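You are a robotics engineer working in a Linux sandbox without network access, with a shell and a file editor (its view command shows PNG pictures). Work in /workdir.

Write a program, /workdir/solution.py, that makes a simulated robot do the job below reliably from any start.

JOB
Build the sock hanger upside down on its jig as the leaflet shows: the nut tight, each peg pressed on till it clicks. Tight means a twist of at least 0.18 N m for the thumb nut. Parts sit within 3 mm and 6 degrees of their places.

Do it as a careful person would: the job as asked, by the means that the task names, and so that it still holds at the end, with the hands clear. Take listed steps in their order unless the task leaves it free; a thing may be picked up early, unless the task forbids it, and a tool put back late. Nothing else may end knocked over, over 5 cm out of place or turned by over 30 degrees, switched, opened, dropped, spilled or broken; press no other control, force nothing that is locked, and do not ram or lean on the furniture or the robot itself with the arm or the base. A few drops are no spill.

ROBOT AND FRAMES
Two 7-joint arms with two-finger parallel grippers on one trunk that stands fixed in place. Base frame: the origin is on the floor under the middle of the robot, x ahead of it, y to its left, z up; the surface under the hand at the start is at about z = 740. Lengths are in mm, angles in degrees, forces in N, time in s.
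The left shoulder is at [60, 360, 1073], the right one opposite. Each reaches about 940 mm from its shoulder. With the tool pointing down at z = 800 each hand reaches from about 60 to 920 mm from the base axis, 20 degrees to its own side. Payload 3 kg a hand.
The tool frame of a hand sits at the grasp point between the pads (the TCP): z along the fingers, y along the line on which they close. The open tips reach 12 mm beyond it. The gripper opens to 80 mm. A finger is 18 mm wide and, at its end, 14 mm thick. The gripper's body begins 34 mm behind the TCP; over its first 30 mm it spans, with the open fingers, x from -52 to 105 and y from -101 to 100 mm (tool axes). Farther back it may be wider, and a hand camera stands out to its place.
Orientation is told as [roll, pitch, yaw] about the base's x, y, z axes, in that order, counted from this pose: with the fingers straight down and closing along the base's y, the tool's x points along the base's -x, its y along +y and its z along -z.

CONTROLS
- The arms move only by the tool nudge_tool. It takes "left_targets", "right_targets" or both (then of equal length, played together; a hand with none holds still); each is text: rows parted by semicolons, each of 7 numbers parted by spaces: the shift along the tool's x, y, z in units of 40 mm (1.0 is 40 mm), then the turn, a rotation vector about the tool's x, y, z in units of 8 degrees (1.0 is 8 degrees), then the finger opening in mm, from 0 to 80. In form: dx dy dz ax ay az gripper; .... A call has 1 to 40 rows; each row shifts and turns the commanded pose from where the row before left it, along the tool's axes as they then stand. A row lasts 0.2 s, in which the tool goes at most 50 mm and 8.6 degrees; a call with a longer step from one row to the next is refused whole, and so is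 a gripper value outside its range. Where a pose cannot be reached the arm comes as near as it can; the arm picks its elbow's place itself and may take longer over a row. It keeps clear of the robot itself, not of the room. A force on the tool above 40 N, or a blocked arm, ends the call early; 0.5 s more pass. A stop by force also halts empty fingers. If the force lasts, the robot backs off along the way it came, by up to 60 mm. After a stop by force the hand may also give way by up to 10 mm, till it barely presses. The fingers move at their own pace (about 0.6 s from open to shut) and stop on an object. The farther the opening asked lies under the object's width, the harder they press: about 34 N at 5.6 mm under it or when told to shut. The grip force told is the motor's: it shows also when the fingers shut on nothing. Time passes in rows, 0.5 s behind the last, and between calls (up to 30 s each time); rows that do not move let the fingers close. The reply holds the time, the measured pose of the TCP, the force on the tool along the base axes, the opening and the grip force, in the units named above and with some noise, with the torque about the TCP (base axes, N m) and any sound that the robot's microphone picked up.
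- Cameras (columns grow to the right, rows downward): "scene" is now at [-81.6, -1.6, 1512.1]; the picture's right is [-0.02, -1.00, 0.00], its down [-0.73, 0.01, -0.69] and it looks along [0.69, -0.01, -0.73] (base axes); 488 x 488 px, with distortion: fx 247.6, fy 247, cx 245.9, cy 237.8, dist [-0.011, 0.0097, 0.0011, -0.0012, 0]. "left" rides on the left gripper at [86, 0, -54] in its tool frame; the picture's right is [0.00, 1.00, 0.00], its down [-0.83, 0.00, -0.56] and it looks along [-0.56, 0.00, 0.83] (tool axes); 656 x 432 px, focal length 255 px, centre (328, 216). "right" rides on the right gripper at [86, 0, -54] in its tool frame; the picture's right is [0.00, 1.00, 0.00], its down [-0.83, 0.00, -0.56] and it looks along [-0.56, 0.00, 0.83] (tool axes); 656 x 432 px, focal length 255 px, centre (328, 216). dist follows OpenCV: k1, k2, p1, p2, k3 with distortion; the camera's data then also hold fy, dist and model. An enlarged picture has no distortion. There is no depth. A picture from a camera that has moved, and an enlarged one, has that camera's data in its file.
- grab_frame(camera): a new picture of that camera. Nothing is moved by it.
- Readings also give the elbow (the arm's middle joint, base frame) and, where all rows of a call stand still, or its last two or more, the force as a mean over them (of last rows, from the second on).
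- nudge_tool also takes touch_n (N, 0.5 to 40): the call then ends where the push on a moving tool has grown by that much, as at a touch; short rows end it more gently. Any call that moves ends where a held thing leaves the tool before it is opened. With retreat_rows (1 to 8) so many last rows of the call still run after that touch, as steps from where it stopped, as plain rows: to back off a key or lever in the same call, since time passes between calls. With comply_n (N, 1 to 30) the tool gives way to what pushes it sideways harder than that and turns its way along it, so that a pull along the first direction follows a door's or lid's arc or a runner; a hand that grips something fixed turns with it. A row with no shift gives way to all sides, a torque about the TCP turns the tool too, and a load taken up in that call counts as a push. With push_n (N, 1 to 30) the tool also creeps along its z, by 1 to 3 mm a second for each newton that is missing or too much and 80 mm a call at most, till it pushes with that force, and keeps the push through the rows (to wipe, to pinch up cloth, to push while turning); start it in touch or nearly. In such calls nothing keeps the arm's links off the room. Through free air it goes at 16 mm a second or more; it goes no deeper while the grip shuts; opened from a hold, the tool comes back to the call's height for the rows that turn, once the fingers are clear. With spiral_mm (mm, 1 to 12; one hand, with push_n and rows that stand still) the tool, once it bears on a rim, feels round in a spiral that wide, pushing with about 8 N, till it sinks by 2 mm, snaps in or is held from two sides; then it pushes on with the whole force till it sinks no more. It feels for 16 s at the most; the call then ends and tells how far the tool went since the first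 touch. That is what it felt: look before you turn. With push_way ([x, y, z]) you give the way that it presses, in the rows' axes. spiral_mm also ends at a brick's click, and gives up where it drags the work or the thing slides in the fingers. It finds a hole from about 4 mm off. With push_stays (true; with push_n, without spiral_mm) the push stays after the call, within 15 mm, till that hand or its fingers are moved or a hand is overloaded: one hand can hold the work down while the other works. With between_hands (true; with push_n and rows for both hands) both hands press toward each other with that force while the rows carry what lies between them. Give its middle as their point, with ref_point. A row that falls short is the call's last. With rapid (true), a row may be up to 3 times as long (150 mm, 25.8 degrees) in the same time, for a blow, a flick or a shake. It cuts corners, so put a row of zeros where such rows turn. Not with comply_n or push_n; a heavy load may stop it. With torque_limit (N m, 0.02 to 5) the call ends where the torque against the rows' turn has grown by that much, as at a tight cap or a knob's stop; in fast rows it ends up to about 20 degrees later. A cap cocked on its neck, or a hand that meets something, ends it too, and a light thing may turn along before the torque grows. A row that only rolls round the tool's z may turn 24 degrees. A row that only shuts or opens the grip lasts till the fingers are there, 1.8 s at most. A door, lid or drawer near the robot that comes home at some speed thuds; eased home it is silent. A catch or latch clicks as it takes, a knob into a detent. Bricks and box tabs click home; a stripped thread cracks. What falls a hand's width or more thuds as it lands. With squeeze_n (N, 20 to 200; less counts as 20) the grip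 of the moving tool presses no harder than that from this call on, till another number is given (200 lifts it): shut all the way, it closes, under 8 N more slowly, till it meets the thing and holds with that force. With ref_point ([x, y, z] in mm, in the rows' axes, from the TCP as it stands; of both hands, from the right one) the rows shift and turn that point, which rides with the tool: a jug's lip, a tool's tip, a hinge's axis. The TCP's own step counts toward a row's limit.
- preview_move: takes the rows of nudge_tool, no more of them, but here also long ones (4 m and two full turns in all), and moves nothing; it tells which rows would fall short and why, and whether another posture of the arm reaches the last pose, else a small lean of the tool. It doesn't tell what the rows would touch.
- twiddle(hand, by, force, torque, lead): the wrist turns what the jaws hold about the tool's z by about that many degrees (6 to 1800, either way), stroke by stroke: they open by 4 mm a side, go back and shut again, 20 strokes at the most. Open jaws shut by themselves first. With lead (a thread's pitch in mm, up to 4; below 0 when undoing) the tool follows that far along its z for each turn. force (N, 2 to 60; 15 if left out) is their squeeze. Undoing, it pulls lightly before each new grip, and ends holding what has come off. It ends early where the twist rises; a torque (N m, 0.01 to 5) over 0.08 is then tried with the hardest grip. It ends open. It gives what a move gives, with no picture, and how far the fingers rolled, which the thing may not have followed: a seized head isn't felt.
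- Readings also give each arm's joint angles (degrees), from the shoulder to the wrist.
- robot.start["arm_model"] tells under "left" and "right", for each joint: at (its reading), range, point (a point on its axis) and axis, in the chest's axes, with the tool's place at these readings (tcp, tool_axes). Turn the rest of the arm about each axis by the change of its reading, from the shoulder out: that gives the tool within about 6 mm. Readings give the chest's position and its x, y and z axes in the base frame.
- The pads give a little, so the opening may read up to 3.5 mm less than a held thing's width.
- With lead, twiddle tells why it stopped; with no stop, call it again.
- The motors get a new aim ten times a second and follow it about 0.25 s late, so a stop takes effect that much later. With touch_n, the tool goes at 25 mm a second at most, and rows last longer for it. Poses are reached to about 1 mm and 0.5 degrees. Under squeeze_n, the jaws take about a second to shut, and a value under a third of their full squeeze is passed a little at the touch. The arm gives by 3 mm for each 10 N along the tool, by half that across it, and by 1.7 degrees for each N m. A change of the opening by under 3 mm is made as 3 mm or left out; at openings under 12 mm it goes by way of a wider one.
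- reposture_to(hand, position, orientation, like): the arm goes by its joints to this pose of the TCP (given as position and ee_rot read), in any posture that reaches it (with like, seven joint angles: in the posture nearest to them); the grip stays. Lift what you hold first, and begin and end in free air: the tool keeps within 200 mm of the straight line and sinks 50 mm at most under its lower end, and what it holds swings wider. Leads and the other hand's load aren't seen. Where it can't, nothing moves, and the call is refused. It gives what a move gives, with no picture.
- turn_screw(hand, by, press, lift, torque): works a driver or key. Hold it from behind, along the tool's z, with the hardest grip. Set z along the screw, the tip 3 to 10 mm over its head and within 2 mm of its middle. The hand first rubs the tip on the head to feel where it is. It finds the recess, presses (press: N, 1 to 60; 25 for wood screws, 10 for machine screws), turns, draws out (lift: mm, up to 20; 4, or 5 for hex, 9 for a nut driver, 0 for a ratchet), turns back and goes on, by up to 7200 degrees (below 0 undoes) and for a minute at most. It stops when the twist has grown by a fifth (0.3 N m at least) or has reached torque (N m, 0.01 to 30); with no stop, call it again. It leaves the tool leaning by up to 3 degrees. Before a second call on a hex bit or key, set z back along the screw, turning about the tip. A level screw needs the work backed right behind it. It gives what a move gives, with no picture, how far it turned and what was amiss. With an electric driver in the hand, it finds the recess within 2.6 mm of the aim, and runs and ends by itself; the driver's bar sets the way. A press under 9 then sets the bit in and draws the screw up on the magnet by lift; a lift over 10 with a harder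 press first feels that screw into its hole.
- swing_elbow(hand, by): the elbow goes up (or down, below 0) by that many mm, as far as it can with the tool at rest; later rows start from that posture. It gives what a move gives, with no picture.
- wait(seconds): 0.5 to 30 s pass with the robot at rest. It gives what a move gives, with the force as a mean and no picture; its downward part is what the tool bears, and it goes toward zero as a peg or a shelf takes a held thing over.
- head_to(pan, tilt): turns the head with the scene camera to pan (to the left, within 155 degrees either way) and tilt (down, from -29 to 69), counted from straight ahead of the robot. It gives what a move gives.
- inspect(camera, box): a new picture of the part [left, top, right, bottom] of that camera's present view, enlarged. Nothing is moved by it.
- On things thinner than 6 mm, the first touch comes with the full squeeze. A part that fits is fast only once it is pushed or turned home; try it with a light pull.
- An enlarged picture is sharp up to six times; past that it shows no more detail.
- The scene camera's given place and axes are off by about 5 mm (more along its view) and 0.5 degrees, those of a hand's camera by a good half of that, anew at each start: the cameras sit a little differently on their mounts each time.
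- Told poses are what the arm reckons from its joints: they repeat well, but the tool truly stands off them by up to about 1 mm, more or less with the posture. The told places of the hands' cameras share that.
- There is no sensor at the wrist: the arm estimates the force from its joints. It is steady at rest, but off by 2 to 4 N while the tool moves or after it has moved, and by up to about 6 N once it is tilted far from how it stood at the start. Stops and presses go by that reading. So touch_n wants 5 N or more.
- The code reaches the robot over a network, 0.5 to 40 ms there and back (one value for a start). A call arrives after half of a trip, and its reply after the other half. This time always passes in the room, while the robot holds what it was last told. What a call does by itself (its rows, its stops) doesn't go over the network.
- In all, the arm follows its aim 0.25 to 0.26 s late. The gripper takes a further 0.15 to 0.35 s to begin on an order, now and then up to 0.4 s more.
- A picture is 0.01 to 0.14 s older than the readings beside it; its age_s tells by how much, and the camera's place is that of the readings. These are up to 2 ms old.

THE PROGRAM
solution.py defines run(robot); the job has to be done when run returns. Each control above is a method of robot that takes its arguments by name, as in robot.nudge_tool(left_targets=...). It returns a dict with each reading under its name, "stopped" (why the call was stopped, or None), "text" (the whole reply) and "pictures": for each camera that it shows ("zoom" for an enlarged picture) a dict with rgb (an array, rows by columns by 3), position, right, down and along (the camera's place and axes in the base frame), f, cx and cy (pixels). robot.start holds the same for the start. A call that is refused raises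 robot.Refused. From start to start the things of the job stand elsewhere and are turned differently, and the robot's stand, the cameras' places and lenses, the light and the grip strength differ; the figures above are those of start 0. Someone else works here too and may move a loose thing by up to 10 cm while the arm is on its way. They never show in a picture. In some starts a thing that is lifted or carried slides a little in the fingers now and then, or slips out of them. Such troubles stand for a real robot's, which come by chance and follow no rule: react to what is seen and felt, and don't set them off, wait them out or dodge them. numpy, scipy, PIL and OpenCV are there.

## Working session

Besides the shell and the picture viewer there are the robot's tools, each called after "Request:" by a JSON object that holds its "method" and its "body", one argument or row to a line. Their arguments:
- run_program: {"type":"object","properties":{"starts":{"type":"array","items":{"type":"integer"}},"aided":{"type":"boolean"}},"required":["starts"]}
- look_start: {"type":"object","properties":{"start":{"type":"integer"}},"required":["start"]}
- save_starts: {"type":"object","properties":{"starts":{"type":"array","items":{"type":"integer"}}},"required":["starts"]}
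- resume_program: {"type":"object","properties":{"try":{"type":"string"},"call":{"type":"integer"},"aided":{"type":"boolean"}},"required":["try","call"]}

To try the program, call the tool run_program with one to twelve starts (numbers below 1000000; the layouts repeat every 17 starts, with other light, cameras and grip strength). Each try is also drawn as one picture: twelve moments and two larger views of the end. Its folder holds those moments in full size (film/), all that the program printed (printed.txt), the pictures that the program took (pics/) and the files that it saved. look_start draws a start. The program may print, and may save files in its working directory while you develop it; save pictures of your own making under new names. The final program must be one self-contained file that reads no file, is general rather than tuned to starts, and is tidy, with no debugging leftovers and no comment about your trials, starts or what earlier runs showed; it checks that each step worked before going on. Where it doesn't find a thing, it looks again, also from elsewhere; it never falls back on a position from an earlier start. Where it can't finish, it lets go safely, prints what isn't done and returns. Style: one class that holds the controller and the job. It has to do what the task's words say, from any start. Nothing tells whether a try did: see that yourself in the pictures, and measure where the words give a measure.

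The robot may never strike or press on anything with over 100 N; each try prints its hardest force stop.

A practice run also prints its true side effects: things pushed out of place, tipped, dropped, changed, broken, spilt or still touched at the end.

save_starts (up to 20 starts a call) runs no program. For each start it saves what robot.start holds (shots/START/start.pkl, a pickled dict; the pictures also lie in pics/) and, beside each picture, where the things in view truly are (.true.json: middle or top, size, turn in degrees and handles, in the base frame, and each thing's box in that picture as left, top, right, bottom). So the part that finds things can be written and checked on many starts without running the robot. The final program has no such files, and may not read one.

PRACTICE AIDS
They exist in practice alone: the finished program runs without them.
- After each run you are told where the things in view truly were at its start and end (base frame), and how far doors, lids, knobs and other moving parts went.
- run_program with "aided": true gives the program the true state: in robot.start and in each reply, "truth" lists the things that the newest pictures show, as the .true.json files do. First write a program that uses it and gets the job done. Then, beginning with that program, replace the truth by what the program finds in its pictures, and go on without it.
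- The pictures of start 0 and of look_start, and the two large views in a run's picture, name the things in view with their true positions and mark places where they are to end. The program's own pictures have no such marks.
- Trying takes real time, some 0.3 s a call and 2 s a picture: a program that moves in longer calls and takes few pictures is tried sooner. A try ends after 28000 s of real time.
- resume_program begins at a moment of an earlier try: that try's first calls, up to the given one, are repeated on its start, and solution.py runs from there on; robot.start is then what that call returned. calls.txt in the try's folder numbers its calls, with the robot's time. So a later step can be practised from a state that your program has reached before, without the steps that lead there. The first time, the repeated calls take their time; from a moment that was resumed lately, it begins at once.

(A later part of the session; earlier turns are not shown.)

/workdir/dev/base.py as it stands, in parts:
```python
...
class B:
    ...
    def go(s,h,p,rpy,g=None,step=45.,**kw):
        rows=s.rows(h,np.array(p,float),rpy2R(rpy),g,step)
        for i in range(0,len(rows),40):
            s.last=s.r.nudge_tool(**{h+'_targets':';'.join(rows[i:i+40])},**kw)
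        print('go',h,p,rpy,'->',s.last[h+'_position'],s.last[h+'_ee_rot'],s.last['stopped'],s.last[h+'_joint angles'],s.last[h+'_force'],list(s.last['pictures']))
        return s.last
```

Request:
{"method": "run_program", "body": {
  "starts": [0],
  "aided": true
}}

```text
start 0: the program ran to its end; ended at 9 s after 8 calls; force stops 0; side effects: none; picture: runs/002_start0/film.png
truly, at the start (base frame, mm): hanger arm middle [607.0, 252.0, 749.0], turned -80.0 degrees; hanger arm middle [699.0, 127.0, 749.0], turned -76.0 degrees; hanger arm middle [746.0, 263.0, 749.0], turned -90.0 degrees; hanger arm middle [803.0, 126.0, 749.0], turned -82.0 degrees; clamp disc middle [881.0, 286.0, 746.0], turned -101.0 degrees; yellow hanger peg middle [765.0, -262.0, 779.0], turned -117.0 degrees; blue hanger peg middle [777.0, -335.0, 779.0], turned -117.0 degrees; yellow hanger peg middle [724.0, -342.0, 779.0], turned -117.0 degrees; blue hanger peg middle [805.0, -282.0, 779.0], turned -117.0 degrees; yellow hanger peg middle [750.0, -389.0, 779.0], turned -117.0 degrees; blue hanger peg middle [752.0, -288.0, 779.0], turned -117.0 degrees; yellow hanger peg middle [791.0, -308.0, 779.0], turned -117.0 degrees; blue hanger peg middle [711.0, -369.0, 779.0], turned -117.0 degrees; thumb nut middle [895.0, 129.0, 746.0], turned -77.0 degrees; red hanger peg middle [738.0, -315.0, 779.0], turned -117.0 degrees; hanger hub middle [775.0, -20.0, 806.0], turned -90.0 degrees
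truly, at the end (base frame, mm): hanger arm middle [607.0, 252.0, 749.0], turned -80.0 degrees; hanger arm middle [699.0, 127.0, 749.0], turned -76.0 degrees; hanger arm middle [746.0, 263.0, 749.0], turned -90.0 degrees; hanger arm middle [803.0, 126.0, 749.0], turned -82.0 degrees; clamp disc middle [881.0, 286.0, 746.0], turned -101.0 degrees; yellow hanger peg middle [765.0, -262.0, 779.0], turned -117.0 degrees; blue hanger peg middle [777.0, -335.0, 779.0], turned -117.0 degrees; yellow hanger peg middle [724.0, -342.0, 779.0], turned -117.0 degrees; blue hanger peg middle [805.0, -282.0, 779.0], turned -117.0 degrees; yellow hanger peg middle [750.0, -389.0, 779.0], turned -117.0 degrees; blue hanger peg middle [752.0, -288.0, 779.0], turned -117.0 degrees; yellow hanger peg middle [791.0, -308.0, 779.0], turned -117.0 degrees; blue hanger peg middle [711.0, -369.0, 779.0], turned -117.0 degrees; thumb nut middle [895.0, 129.0, 746.0], turned -77.0 degrees; red hanger peg middle [738.0, -315.0, 779.0], turned -117.0 degrees; peg board middle [758.0, -325.0, 749.0], turned -117.0 degrees
tre': [711.0, -369.0, 779.0], 'size': [18.0, 13.0, 58.0], 'yaw': -117.0, 'tilt': 0, 'foot_top_z': [750.0, 808.0]}, {'name': 'thumb nut', 'centre': [895.0, 129.0, 746.0], 'size': [29.0, 29.0, 12.0], 'yaw': -77.0, 'tilt': 0, 'foot_top_z': [740.0, 752.0]}, {'name': 'red hanger peg', 'centre': [738.0, -315.0, 779.0], 'size': [18.0, 13.0, 58.0], 'yaw': -117.0, 'tilt': 0, 'foot_top_z': [750.0, 808.0]}, {'name': 'hanger hub', 'centre': [775.0, -20.0, 806.0], 'size': [58.0, 58.0, 110.0], 'yaw': -90.0, 'tilt': 0, 'foot_top_z': [751.0, 861.0]}]
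go left [550, 300, 1070] [0, 0, 0] -> [550.0, 300.5, 1070.1] [-0.2, 0.1, 0.0] None [11.6, -9.0, -4.6, 129.0, -0.6, 60.0, 7.4] [0.8, -1.0, 2.5] []
go right [750, -20, 1000] [0, -30, 0] -> [750.4, -19.1, 1000.2] [0.0, -29.8, 0.0] None [23.3, 32.3, 4.8, 91.6, -29.9, 32.5, 48.9] [0.3, 0.2, 2.1] []
t: 3.6
left_position: [550.0, 300.7, 1070.1]
left_ee_rot: [0.0, 0.1, 0.1]
left_force: [0.1, -1.9, 2.8]
left_wrist_torque: [0.21, 0.07, -0.17]
left_grip_width: 80.0
left_grip_force: 0.1
left_joint angles: [11.6, -9.0, -4.5, 129.0, -0.8, 60.0, 7.6]
left_elbow: [92.9, 359.9, 1398.0]
right_position: [750.4, -19.1, 1000.2]
right_ee_rot: [0.0, -29.8, 0.0]
right_force: [0.3, 0.2, 2.1]
right_wrist_torque: [-0.19, 0.13, -0.11]
right_grip_width: 80.0
right_grip_force: 0.0
right_joint angles: [23.3, 32.3, 4.8, 91.6, -29.9, 32.5, 48.9]
right_elbow: [276.0, -259.1, 1295.9]
right joints allow a turn about the tool's z of: [110.0, -270.0]
chest position: [-0.1, 0.2, 1073.0]
chest axes: [[1.0, 0.0003, -0.0001], [-0.0003, 1.0, 0.0], [0.0001, 0.0, 1.0]]
head pan, tilt: [-1.1, 46.7]
taken
go right [750, -20, 1000] [0, -55, 0] -> [750.1, -21.5, 999.8] [0.2, -55.2, -0.4] None [47.7, 33.8, -27.9, 97.0, -74.7, 10.5, 101.1] [0.8, 1.1, 3.4] []
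1.44 times; it has an f, cx and cy of its own {'position': array([656.6, -21.2, 960. ]), 'right': array([0.0061, 1.    , 0.0014]), 'down': array([ 0.0095, -0.0014,  1.    ]), 'along': array([ 0.9999, -0.0061, -0.0095]), 'f': 366.9, 'cx': 325.1, 'cy': 167.0, 'age_s': 0.026} (432, 656, 3)
go right [550, -300, 1070] [0, 0, 0] -> [551.4, -299.1, 1070.6] [-0.2, 0.1, 0.1] None [14.2, -8.7, -6.9, 128.6, -1.4, 60.2, 8.0] [0.7, 0.5, 1.2] []
4.86 times; it has an f, cx and cy of its own {'position': array([ -81.7,   -1.6, 1512.1]), 'right': array([-0.019 , -0.9998,  0.    ]), 'down': array([-0.7272,  0.0139, -0.6863]), 'along': array([ 0.6861, -0.013 , -0.7273]), 'f': 1203.5, 'cx': 272.1, 'cy': 649.0, 'age_s': 0.051} (488, 488, 3)
```

```bash
cd /workdir; ls -R runs/002_start0; cat runs/002_start0/calls.txt
```

```text
runs/002_start0:
calls.txt
film
film.png
pics
printed.txt
solution.py

runs/002_start0/film:
00_0s.png
01_0s.png
02_0s.png
03_6s.png
04_6s.png
05_6s.png
06_6s.png
07_6s.png
08_6s.png
09_9s.png
10_9s.png
11_9s.png

runs/002_start0/pics:
000_left.json
000_left.png
000_right.json
000_right.png
000_scene.json
000_scene.png
003_right.json
003_right.png
006_right.json
006_right.png
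007_zoom.json
007_zoom.png
009_zoom.json
009_zoom.png
1 1.4 s nudge_tool
2 3.6 s nudge_tool
3 3.6 s grab_frame
4 5.7 s nudge_tool
5 5.8 s grab_frame
6 5.8 s inspect
7 8.8 s nudge_tool
8 8.8 s inspect
```

View /workdir/runs/002_start0/film.png

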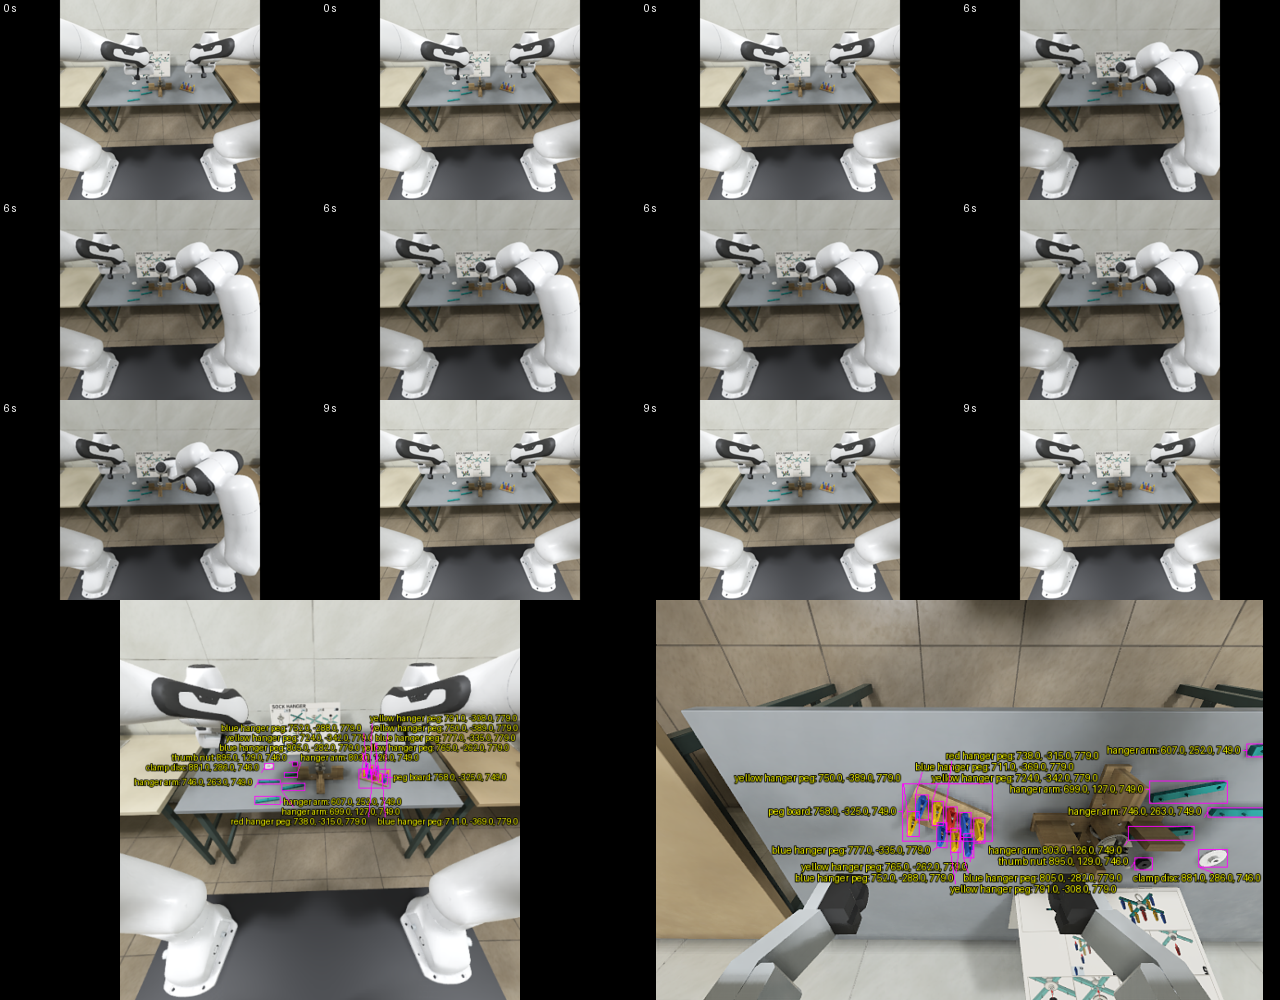

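```bash
cd /workdir; python3 - <<'E'
from PIL import Image
p='runs/002_start0/pics/'
W=Image.new('RGB',(656*2,432*2+60))
for i,n in enumerate(['003_right','006_right','007_zoom']):
    W.paste(Image.open(p+n+'.png').rotate(180),((i%2)*656,(i//2)*432))
W.paste(Image.open(p+'009_zoom.png'),(656,432))
W.save('/tmp/m.png')
E
```

```text
(no output)
```

View /tmp/m.png

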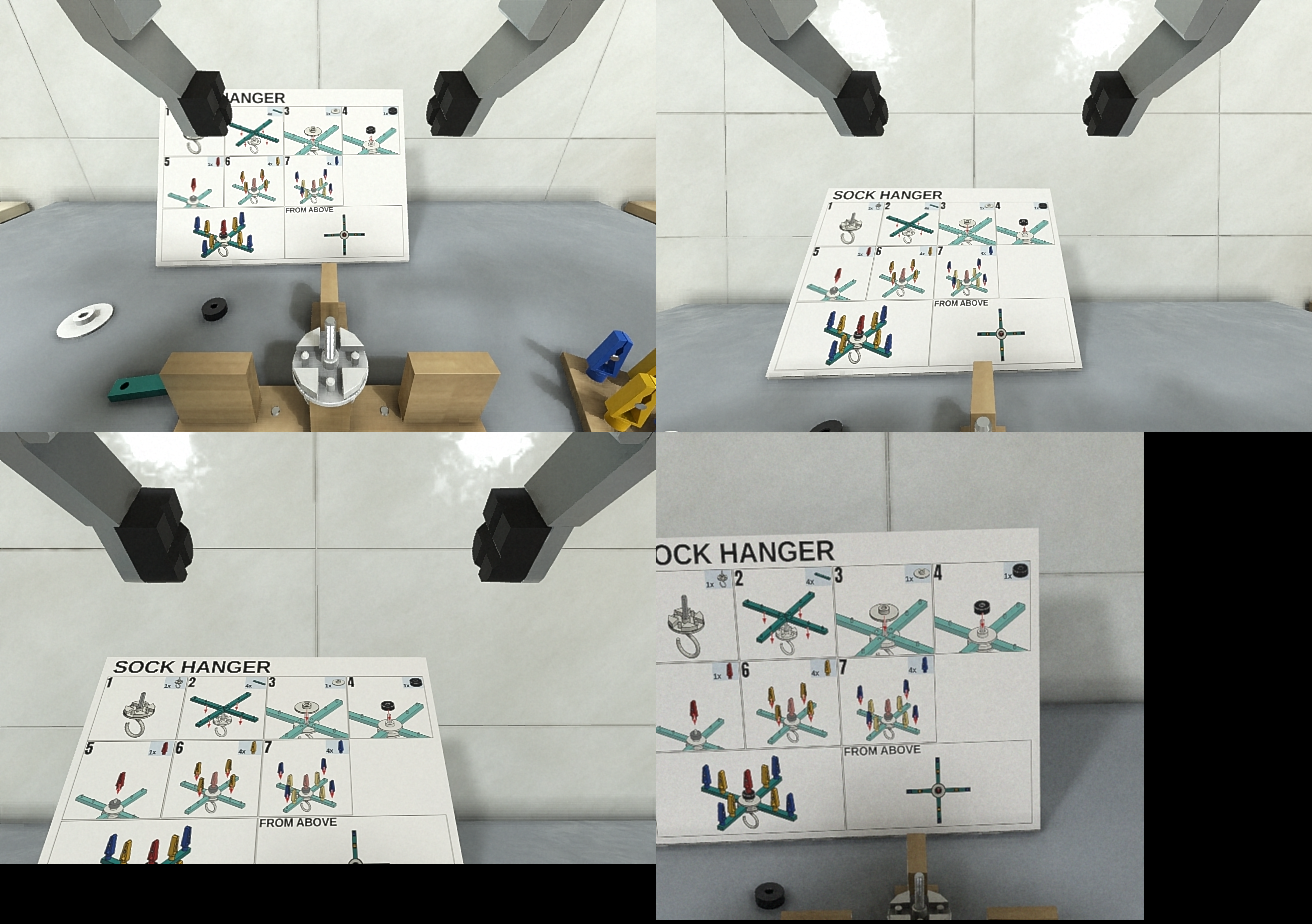

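```bash
cd /workdir; cat dev/base.py > solution.py; cat >> solution.py <<'E'
def proj(pic,P):
    d=np.array(P,float)-pic['position']
    z=d@pic['along']
    return pic['cx']+pic['f']*(d@pic['right'])/z, pic['cy']+pic['f']*(d@pic['down'])/z
def zoom(robot,pic,cam,P,w):
    u,v=proj(pic,P)
    h=w*432/656
    try:
        r=robot.inspect(camera=cam,box=[int(max(0,u-w/2)),int(max(0,v-h/2)),int(min(656,u+w/2)),int(min(432,v+h/2))])
        print(r['text'])
    except Exception as e: print(e)
def run(robot):
    b=B(robot)
    b.go('left',[550,300,1070],[0,0,0])
    r=b.go('right',[750,-20,1000],[0,-55,0])
    r=robot.grab_frame(camera='right')
    for box in [[250,180,360,252],[350,180,460,252],[370,125,480,197],[430,125,540,197],[300,180,410,252],[400,55,530,140],[250,55,380,140],[410,180,520,252]]:
        robot.inspect(camera='right',box=box)
    b.go('right',[790,-20,930],[0,0,0])
    pic=robot.grab_frame(camera='right')['pictures']['right']
    zoom(robot,pic,'right',[775,-20,830],160)
    b.go('right',[775,-20,930],[0,30,0])
    pic=robot.grab_frame(camera='right')['pictures']['right']
    zoom(robot,pic,'right',[775,-20,830],160)
    b.go('right',[760,-320,930],[0,0,0])
    b.go('right',[760,-320,860],[0,0,0])
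    pic=robot.grab_frame(camera='right')['pictures']['right']
    zoom(robot,pic,'right',[738,-315,790],160)
    b.go('right',[750,-320,860],[0,30,-27])
    pic=robot.grab_frame(camera='right')['pictures']['right']
    zoom(robot,pic,'right',[738,-315,790],160)
    b.go('right',[680,-290,830],[0,-20,-27])
    pic=robot.grab_frame(camera='right')['pictures']['right']
    zoom(robot,pic,'right',[738,-315,790],160)
    b.go('right',[550,-300,1070],[0,0,0])
    b.go('left',[607,252,800],[0,0,10])
    pic=robot.grab_frame(camera='left')['pictures']['left']
    zoom(robot,pic,'left',[607,252,750],300)
    b.go('left',[607,252,850],[0,30,10])
    pic=robot.grab_frame(camera='left')['pictures']['left']
    zoom(robot,pic,'left',[607,252,750],240)
    b.go('left',[881,286,850],[0,0,0])
    b.go('left',[881,286,790],[0,0,0])
    pic=robot.grab_frame(camera='left')['pictures']['left']
    zoom(robot,pic,'left',[881,286,750],160)
    b.go('left',[881,286,900],[0,0,0])
    b.go('left',[895,129,900],[0,0,0])
    pic=robot.grab_frame(camera='left')['pictures']['left']
    zoom(robot,pic,'left',[895,129,750],110)
    b.go('left',[550,300,1070],[0,0,0])
E
```

```text
(no output)
```

Request:
{"method": "run_program", "body": {
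  "starts": [0],
  "aided": true
}}

```text
start 0: the program ran to its end; ended at 29 s after 43 calls; force stops 0; side effects: none; picture: runs/003_start0/film.png
truly, at the start (base frame, mm): hanger arm middle [607.0, 252.0, 749.0], turned -80.0 degrees; hanger arm middle [699.0, 127.0, 749.0], turned -76.0 degrees; hanger arm middle [746.0, 263.0, 749.0], turned -90.0 degrees; hanger arm middle [803.0, 126.0, 749.0], turned -82.0 degrees; clamp disc middle [881.0, 286.0, 746.0], turned -101.0 degrees; yellow hanger peg middle [765.0, -262.0, 779.0], turned -117.0 degrees; blue hanger peg middle [777.0, -335.0, 779.0], turned -117.0 degrees; yellow hanger peg middle [724.0, -342.0, 779.0], turned -117.0 degrees; blue hanger peg middle [805.0, -282.0, 779.0], turned -117.0 degrees; yellow hanger peg middle [750.0, -389.0, 779.0], turned -117.0 degrees; blue hanger peg middle [752.0, -288.0, 779.0], turned -117.0 degrees; yellow hanger peg middle [791.0, -308.0, 779.0], turned -117.0 degrees; blue hanger peg middle [711.0, -369.0, 779.0], turned -117.0 degrees; thumb nut middle [895.0, 129.0, 746.0], turned -77.0 degrees; red hanger peg middle [738.0, -315.0, 779.0], turned -117.0 degrees; hanger hub middle [775.0, -20.0, 806.0], turned -90.0 degrees
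truly, at the end (base frame, mm): hanger arm middle [607.0, 252.0, 749.0], turned -80.0 degrees; hanger arm middle [699.0, 127.0, 749.0], turned -76.0 degrees; hanger arm middle [746.0, 263.0, 749.0], turned -90.0 degrees; hanger arm middle [803.0, 126.0, 749.0], turned -82.0 degrees; clamp disc middle [881.0, 286.0, 746.0], turned -101.0 degrees; yellow hanger peg middle [765.0, -262.0, 779.0], turned -117.0 degrees; blue hanger peg middle [777.0, -335.0, 779.0], turned -117.0 degrees; yellow hanger peg middle [724.0, -342.0, 779.0], turned -117.0 degrees; blue hanger peg middle [805.0, -282.0, 779.0], turned -117.0 degrees; yellow hanger peg middle [750.0, -389.0, 779.0], turned -117.0 degrees; blue hanger peg middle [752.0, -288.0, 779.0], turned -117.0 degrees; yellow hanger peg middle [791.0, -308.0, 779.0], turned -117.0 degrees; blue hanger peg middle [711.0, -369.0, 779.0], turned -117.0 degrees; thumb nut middle [895.0, 129.0, 746.0], turned -77.0 degrees; red hanger peg middle [738.0, -315.0, 779.0], turned -117.0 degrees; peg board middle [758.0, -325.0, 749.0], turned -117.0 degrees
18.1, 102.8] [0.8, -1.7, 5.4] []
go right [790, -20, 930] [0, 0, 0] -> [788.8, -20.9, 929.2] [0.0, 0.0, -0.2] None [18.2, 69.2, 21.9, 30.8, -20.5, 82.0, 29.5] [-0.4, -1.6, 0.5] []
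4.08 times; it has an f, cx and cy of its own
go right [775, -20, 930] [0, 30, 0] -> [789.0, -21.3, 929.7] [-0.1, -0.1, -0.3] None [18.2, 69.2, 21.8, 30.7, -20.6, 82.0, 29.6] [0.9, -1.6, 1.2] []
4.08 times; it has an f, cx and cy of its own
go right [760, -320, 930] [0, 0, 0] -> [761.0, -319.1, 929.5] [0.1, -0.2, 0.5] None [-15.8, 37.7, 23.8, 88.5, -17.0, 57.2, 12.3] [0.3, 1.8, 1.8] []
go right [760, -320, 860] [0, 0, 0] -> [760.3, -320.6, 861.0] [-0.1, 0.1, -0.2] None [-15.5, 43.7, 22.9, 89.3, -20.3, 51.2, 14.8] [-0.4, -0.8, 2.3] []
4.10 times; it has an f, cx and cy of its own
go right [750, -320, 860] [0, 30, -27] -> [749.5, -320.3, 858.6] [0.0, 30.0, -27.2] None [-11.3, 63.2, 21.2, 51.6, -4.3, 93.6, 31.0] [0.9, -1.7, 1.9] []
4.08 times; it has an f, cx and cy of its own
go right [680, -290, 830] [0, -20, -27] -> [680.2, -290.1, 830.5] [-0.2, -20.0, -27.0] None [6.2, 30.2, -1.1, 119.6, -38.0, 16.5, 67.7] [0.5, -0.8, 3.1] []
4.10 times; it has an f, cx and cy of its own
go right [550, -300, 1070] [0, 0, 0] -> [549.3, -301.3, 1070.5] [0.2, -0.5, 0.1] None [-10.9, -9.9, 17.1, 129.6, 3.5, 59.4, 4.1] [-0.8, -0.6, 0.4] []
go left [607, 252, 800] [0, 0, 10] -> [607.9, 252.0, 800.0] [0.0, -0.1, 10.0] None [13.5, 28.3, -2.1, 124.7, 2.1, 26.9, 19.7] [0.7, -0.6, 2.8] []
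2.18 times; it has an f, cx and cy of its own
go left [607, 252, 850] [0, 30, 10] -> [606.9, 251.4, 850.7] [0.2, 30.0, 10.0] None [6.9, 34.8, 1.6, 100.1, 8.3, 74.1, 14.1] [0.6, -2.3, -0.6] []
2.73 times; it has an f, cx and cy of its own
go left [881, 286, 850] [0, 0, 0] -> [853.7, 282.9, 850.1] [-0.2, 2.8, 0.9] None [5.4, 76.5, 0.2, 26.4, 0.3, 79.8, 6.3] [1.1, -1.8, 1.1] []
go left [881, 286, 790] [0, 0, 0] -> [854.1, 283.9, 845.9] [-0.2, 2.6, 0.9] None [5.3, 76.7, 0.1, 26.6, 0.3, 79.2, 6.2] [0.5, -2.3, 1.4] []
4.10 times; it has an f, cx and cy of its own
go left [881, 286, 900] [0, 0, 0] -> [855.0, 283.5, 850.1] [-0.2, 2.4, 0.9] None [5.3, 76.4, 0.2, 26.7, 0.3, 79.3, 6.2] [1.8, -1.3, 0.0] []
go left [895, 129, 900] [0, 0, 0] -> [854.4, 278.6, 852.0] [-0.2, 2.4, 0.8] None [5.7, 77.1, 0.2, 25.2, 0.3, 80.1, 6.5] [-1.7, -0.9, 0.5] []
5.92 times; it has an f, cx and cy of its own
go left [550, 300, 1070] [0, 0, 0] -> [550.7, 301.2, 1069.0] [-0.4, -0.3, -0.1] None [6.0, -9.0, 0.7, 129.3, 0.5, 59.3, 6.3] [2.0, -1.9, -0.8] []
```

```bash
cd /workdir; cat > dev/mont.py <<'E'
import sys,glob
from PIL import Image, ImageDraw
# usage: mont.py cols rot files...
cols=int(sys.argv[1]); rot=int(sys.argv[2]); fs=sys.argv[3:]
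ims=[Image.open(f).convert('RGB').rotate(rot) for f in fs]
w=max(i.size[0] for i in ims); h=max(i.size[1] for i in ims)
W=Image.new('RGB',(w*cols,h*((len(ims)+cols-1)//cols)))
for k,(i,f) in enumerate(zip(ims,fs)):
    ImageDraw.Draw(i).text((3,3),f.split('/')[-1],fill=(255,0,255))
    W.paste(i,((k%cols)*w,(k//cols)*h))
W.save('/tmp/m.png')
E
ls runs/003_start0/pics/*.png; python3 dev/mont.py 3 180 $(ls runs/003_start0/pics/*.png | tail -n +4 | head -9)
```

```text
runs/003_start0/pics/000_left.png
runs/003_start0/pics/000_right.png
runs/003_start0/pics/000_scene.png
runs/003_start0/pics/003_right.png
runs/003_start0/pics/004_zoom.png
runs/003_start0/pics/005_zoom.png
runs/003_start0/pics/006_zoom.png
runs/003_start0/pics/007_zoom.png
runs/003_start0/pics/008_zoom.png
runs/003_start0/pics/009_zoom.png
runs/003_start0/pics/010_zoom.png
runs/003_start0/pics/011_zoom.png
runs/003_start0/pics/014_right.png
runs/003_start0/pics/015_zoom.png
runs/003_start0/pics/017_right.png
runs/003_start0/pics/018_zoom.png
runs/003_start0/pics/021_right.png
runs/003_start0/pics/022_zoom.png
runs/003_start0/pics/025_right.png
runs/003_start0/pics/026_zoom.png
runs/003_start0/pics/028_right.png
runs/003_start0/pics/029_zoom.png
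runs/003_start0/pics/033_left.png
runs/003_start0/pics/034_zoom.png
runs/003_start0/pics/036_left.png
runs/003_start0/pics/037_zoom.png
runs/003_start0/pics/040_left.png
runs/003_start0/pics/041_zoom.png
runs/003_start0/pics/045_left.png
runs/003_start0/pics/046_zoom.png
```

View /tmp/m.png

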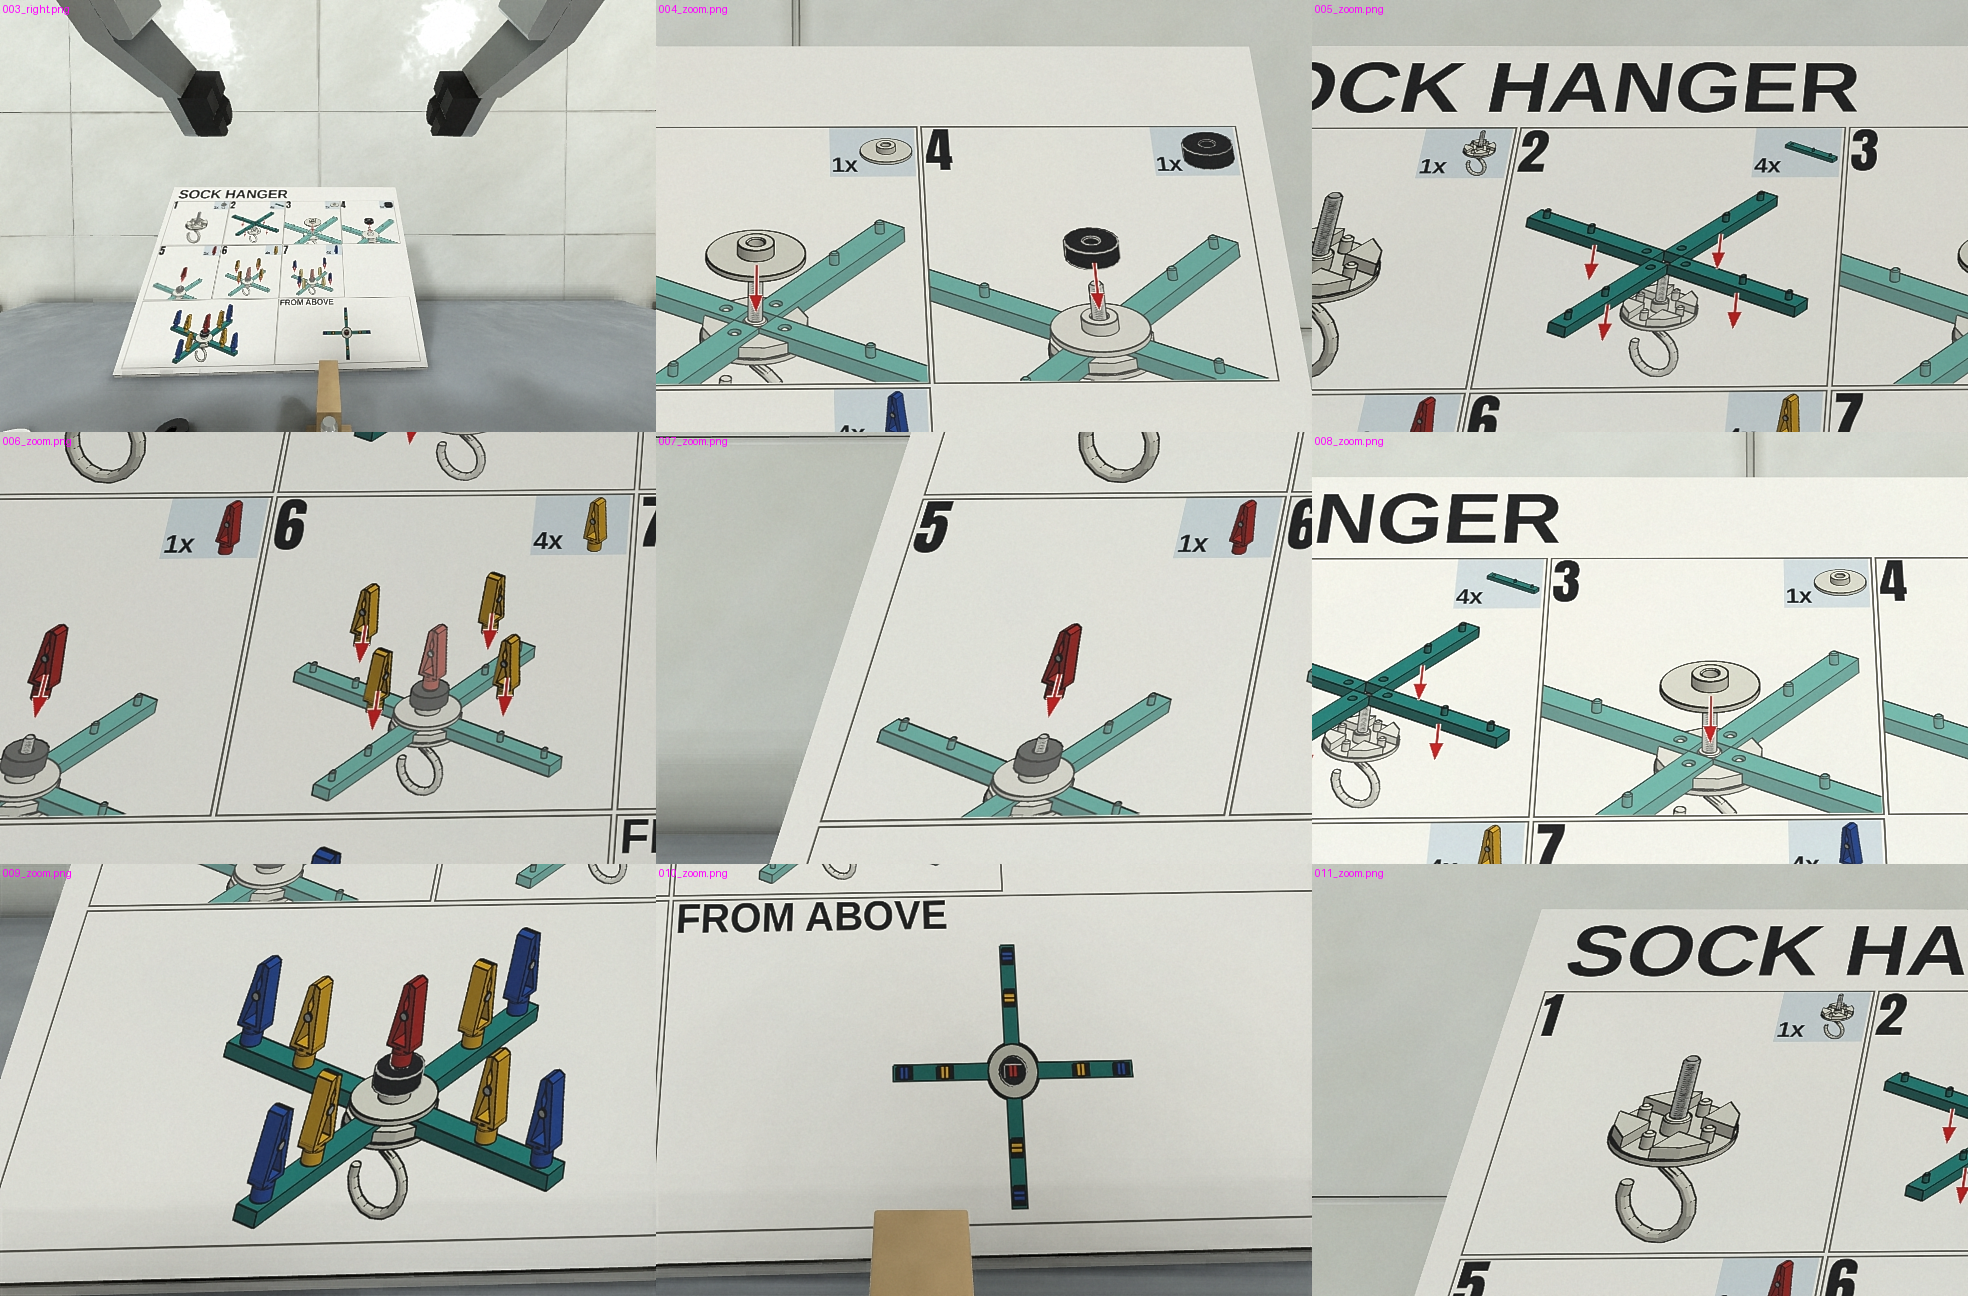

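```bash
cd /workdir; python3 dev/mont.py 3 180 $(ls runs/003_start0/pics/*.png | tail -n +13 | grep -v -e 017 -e 018 -e 045 -e 040 -e 021 -e 036)
```

```text
(no output)
```

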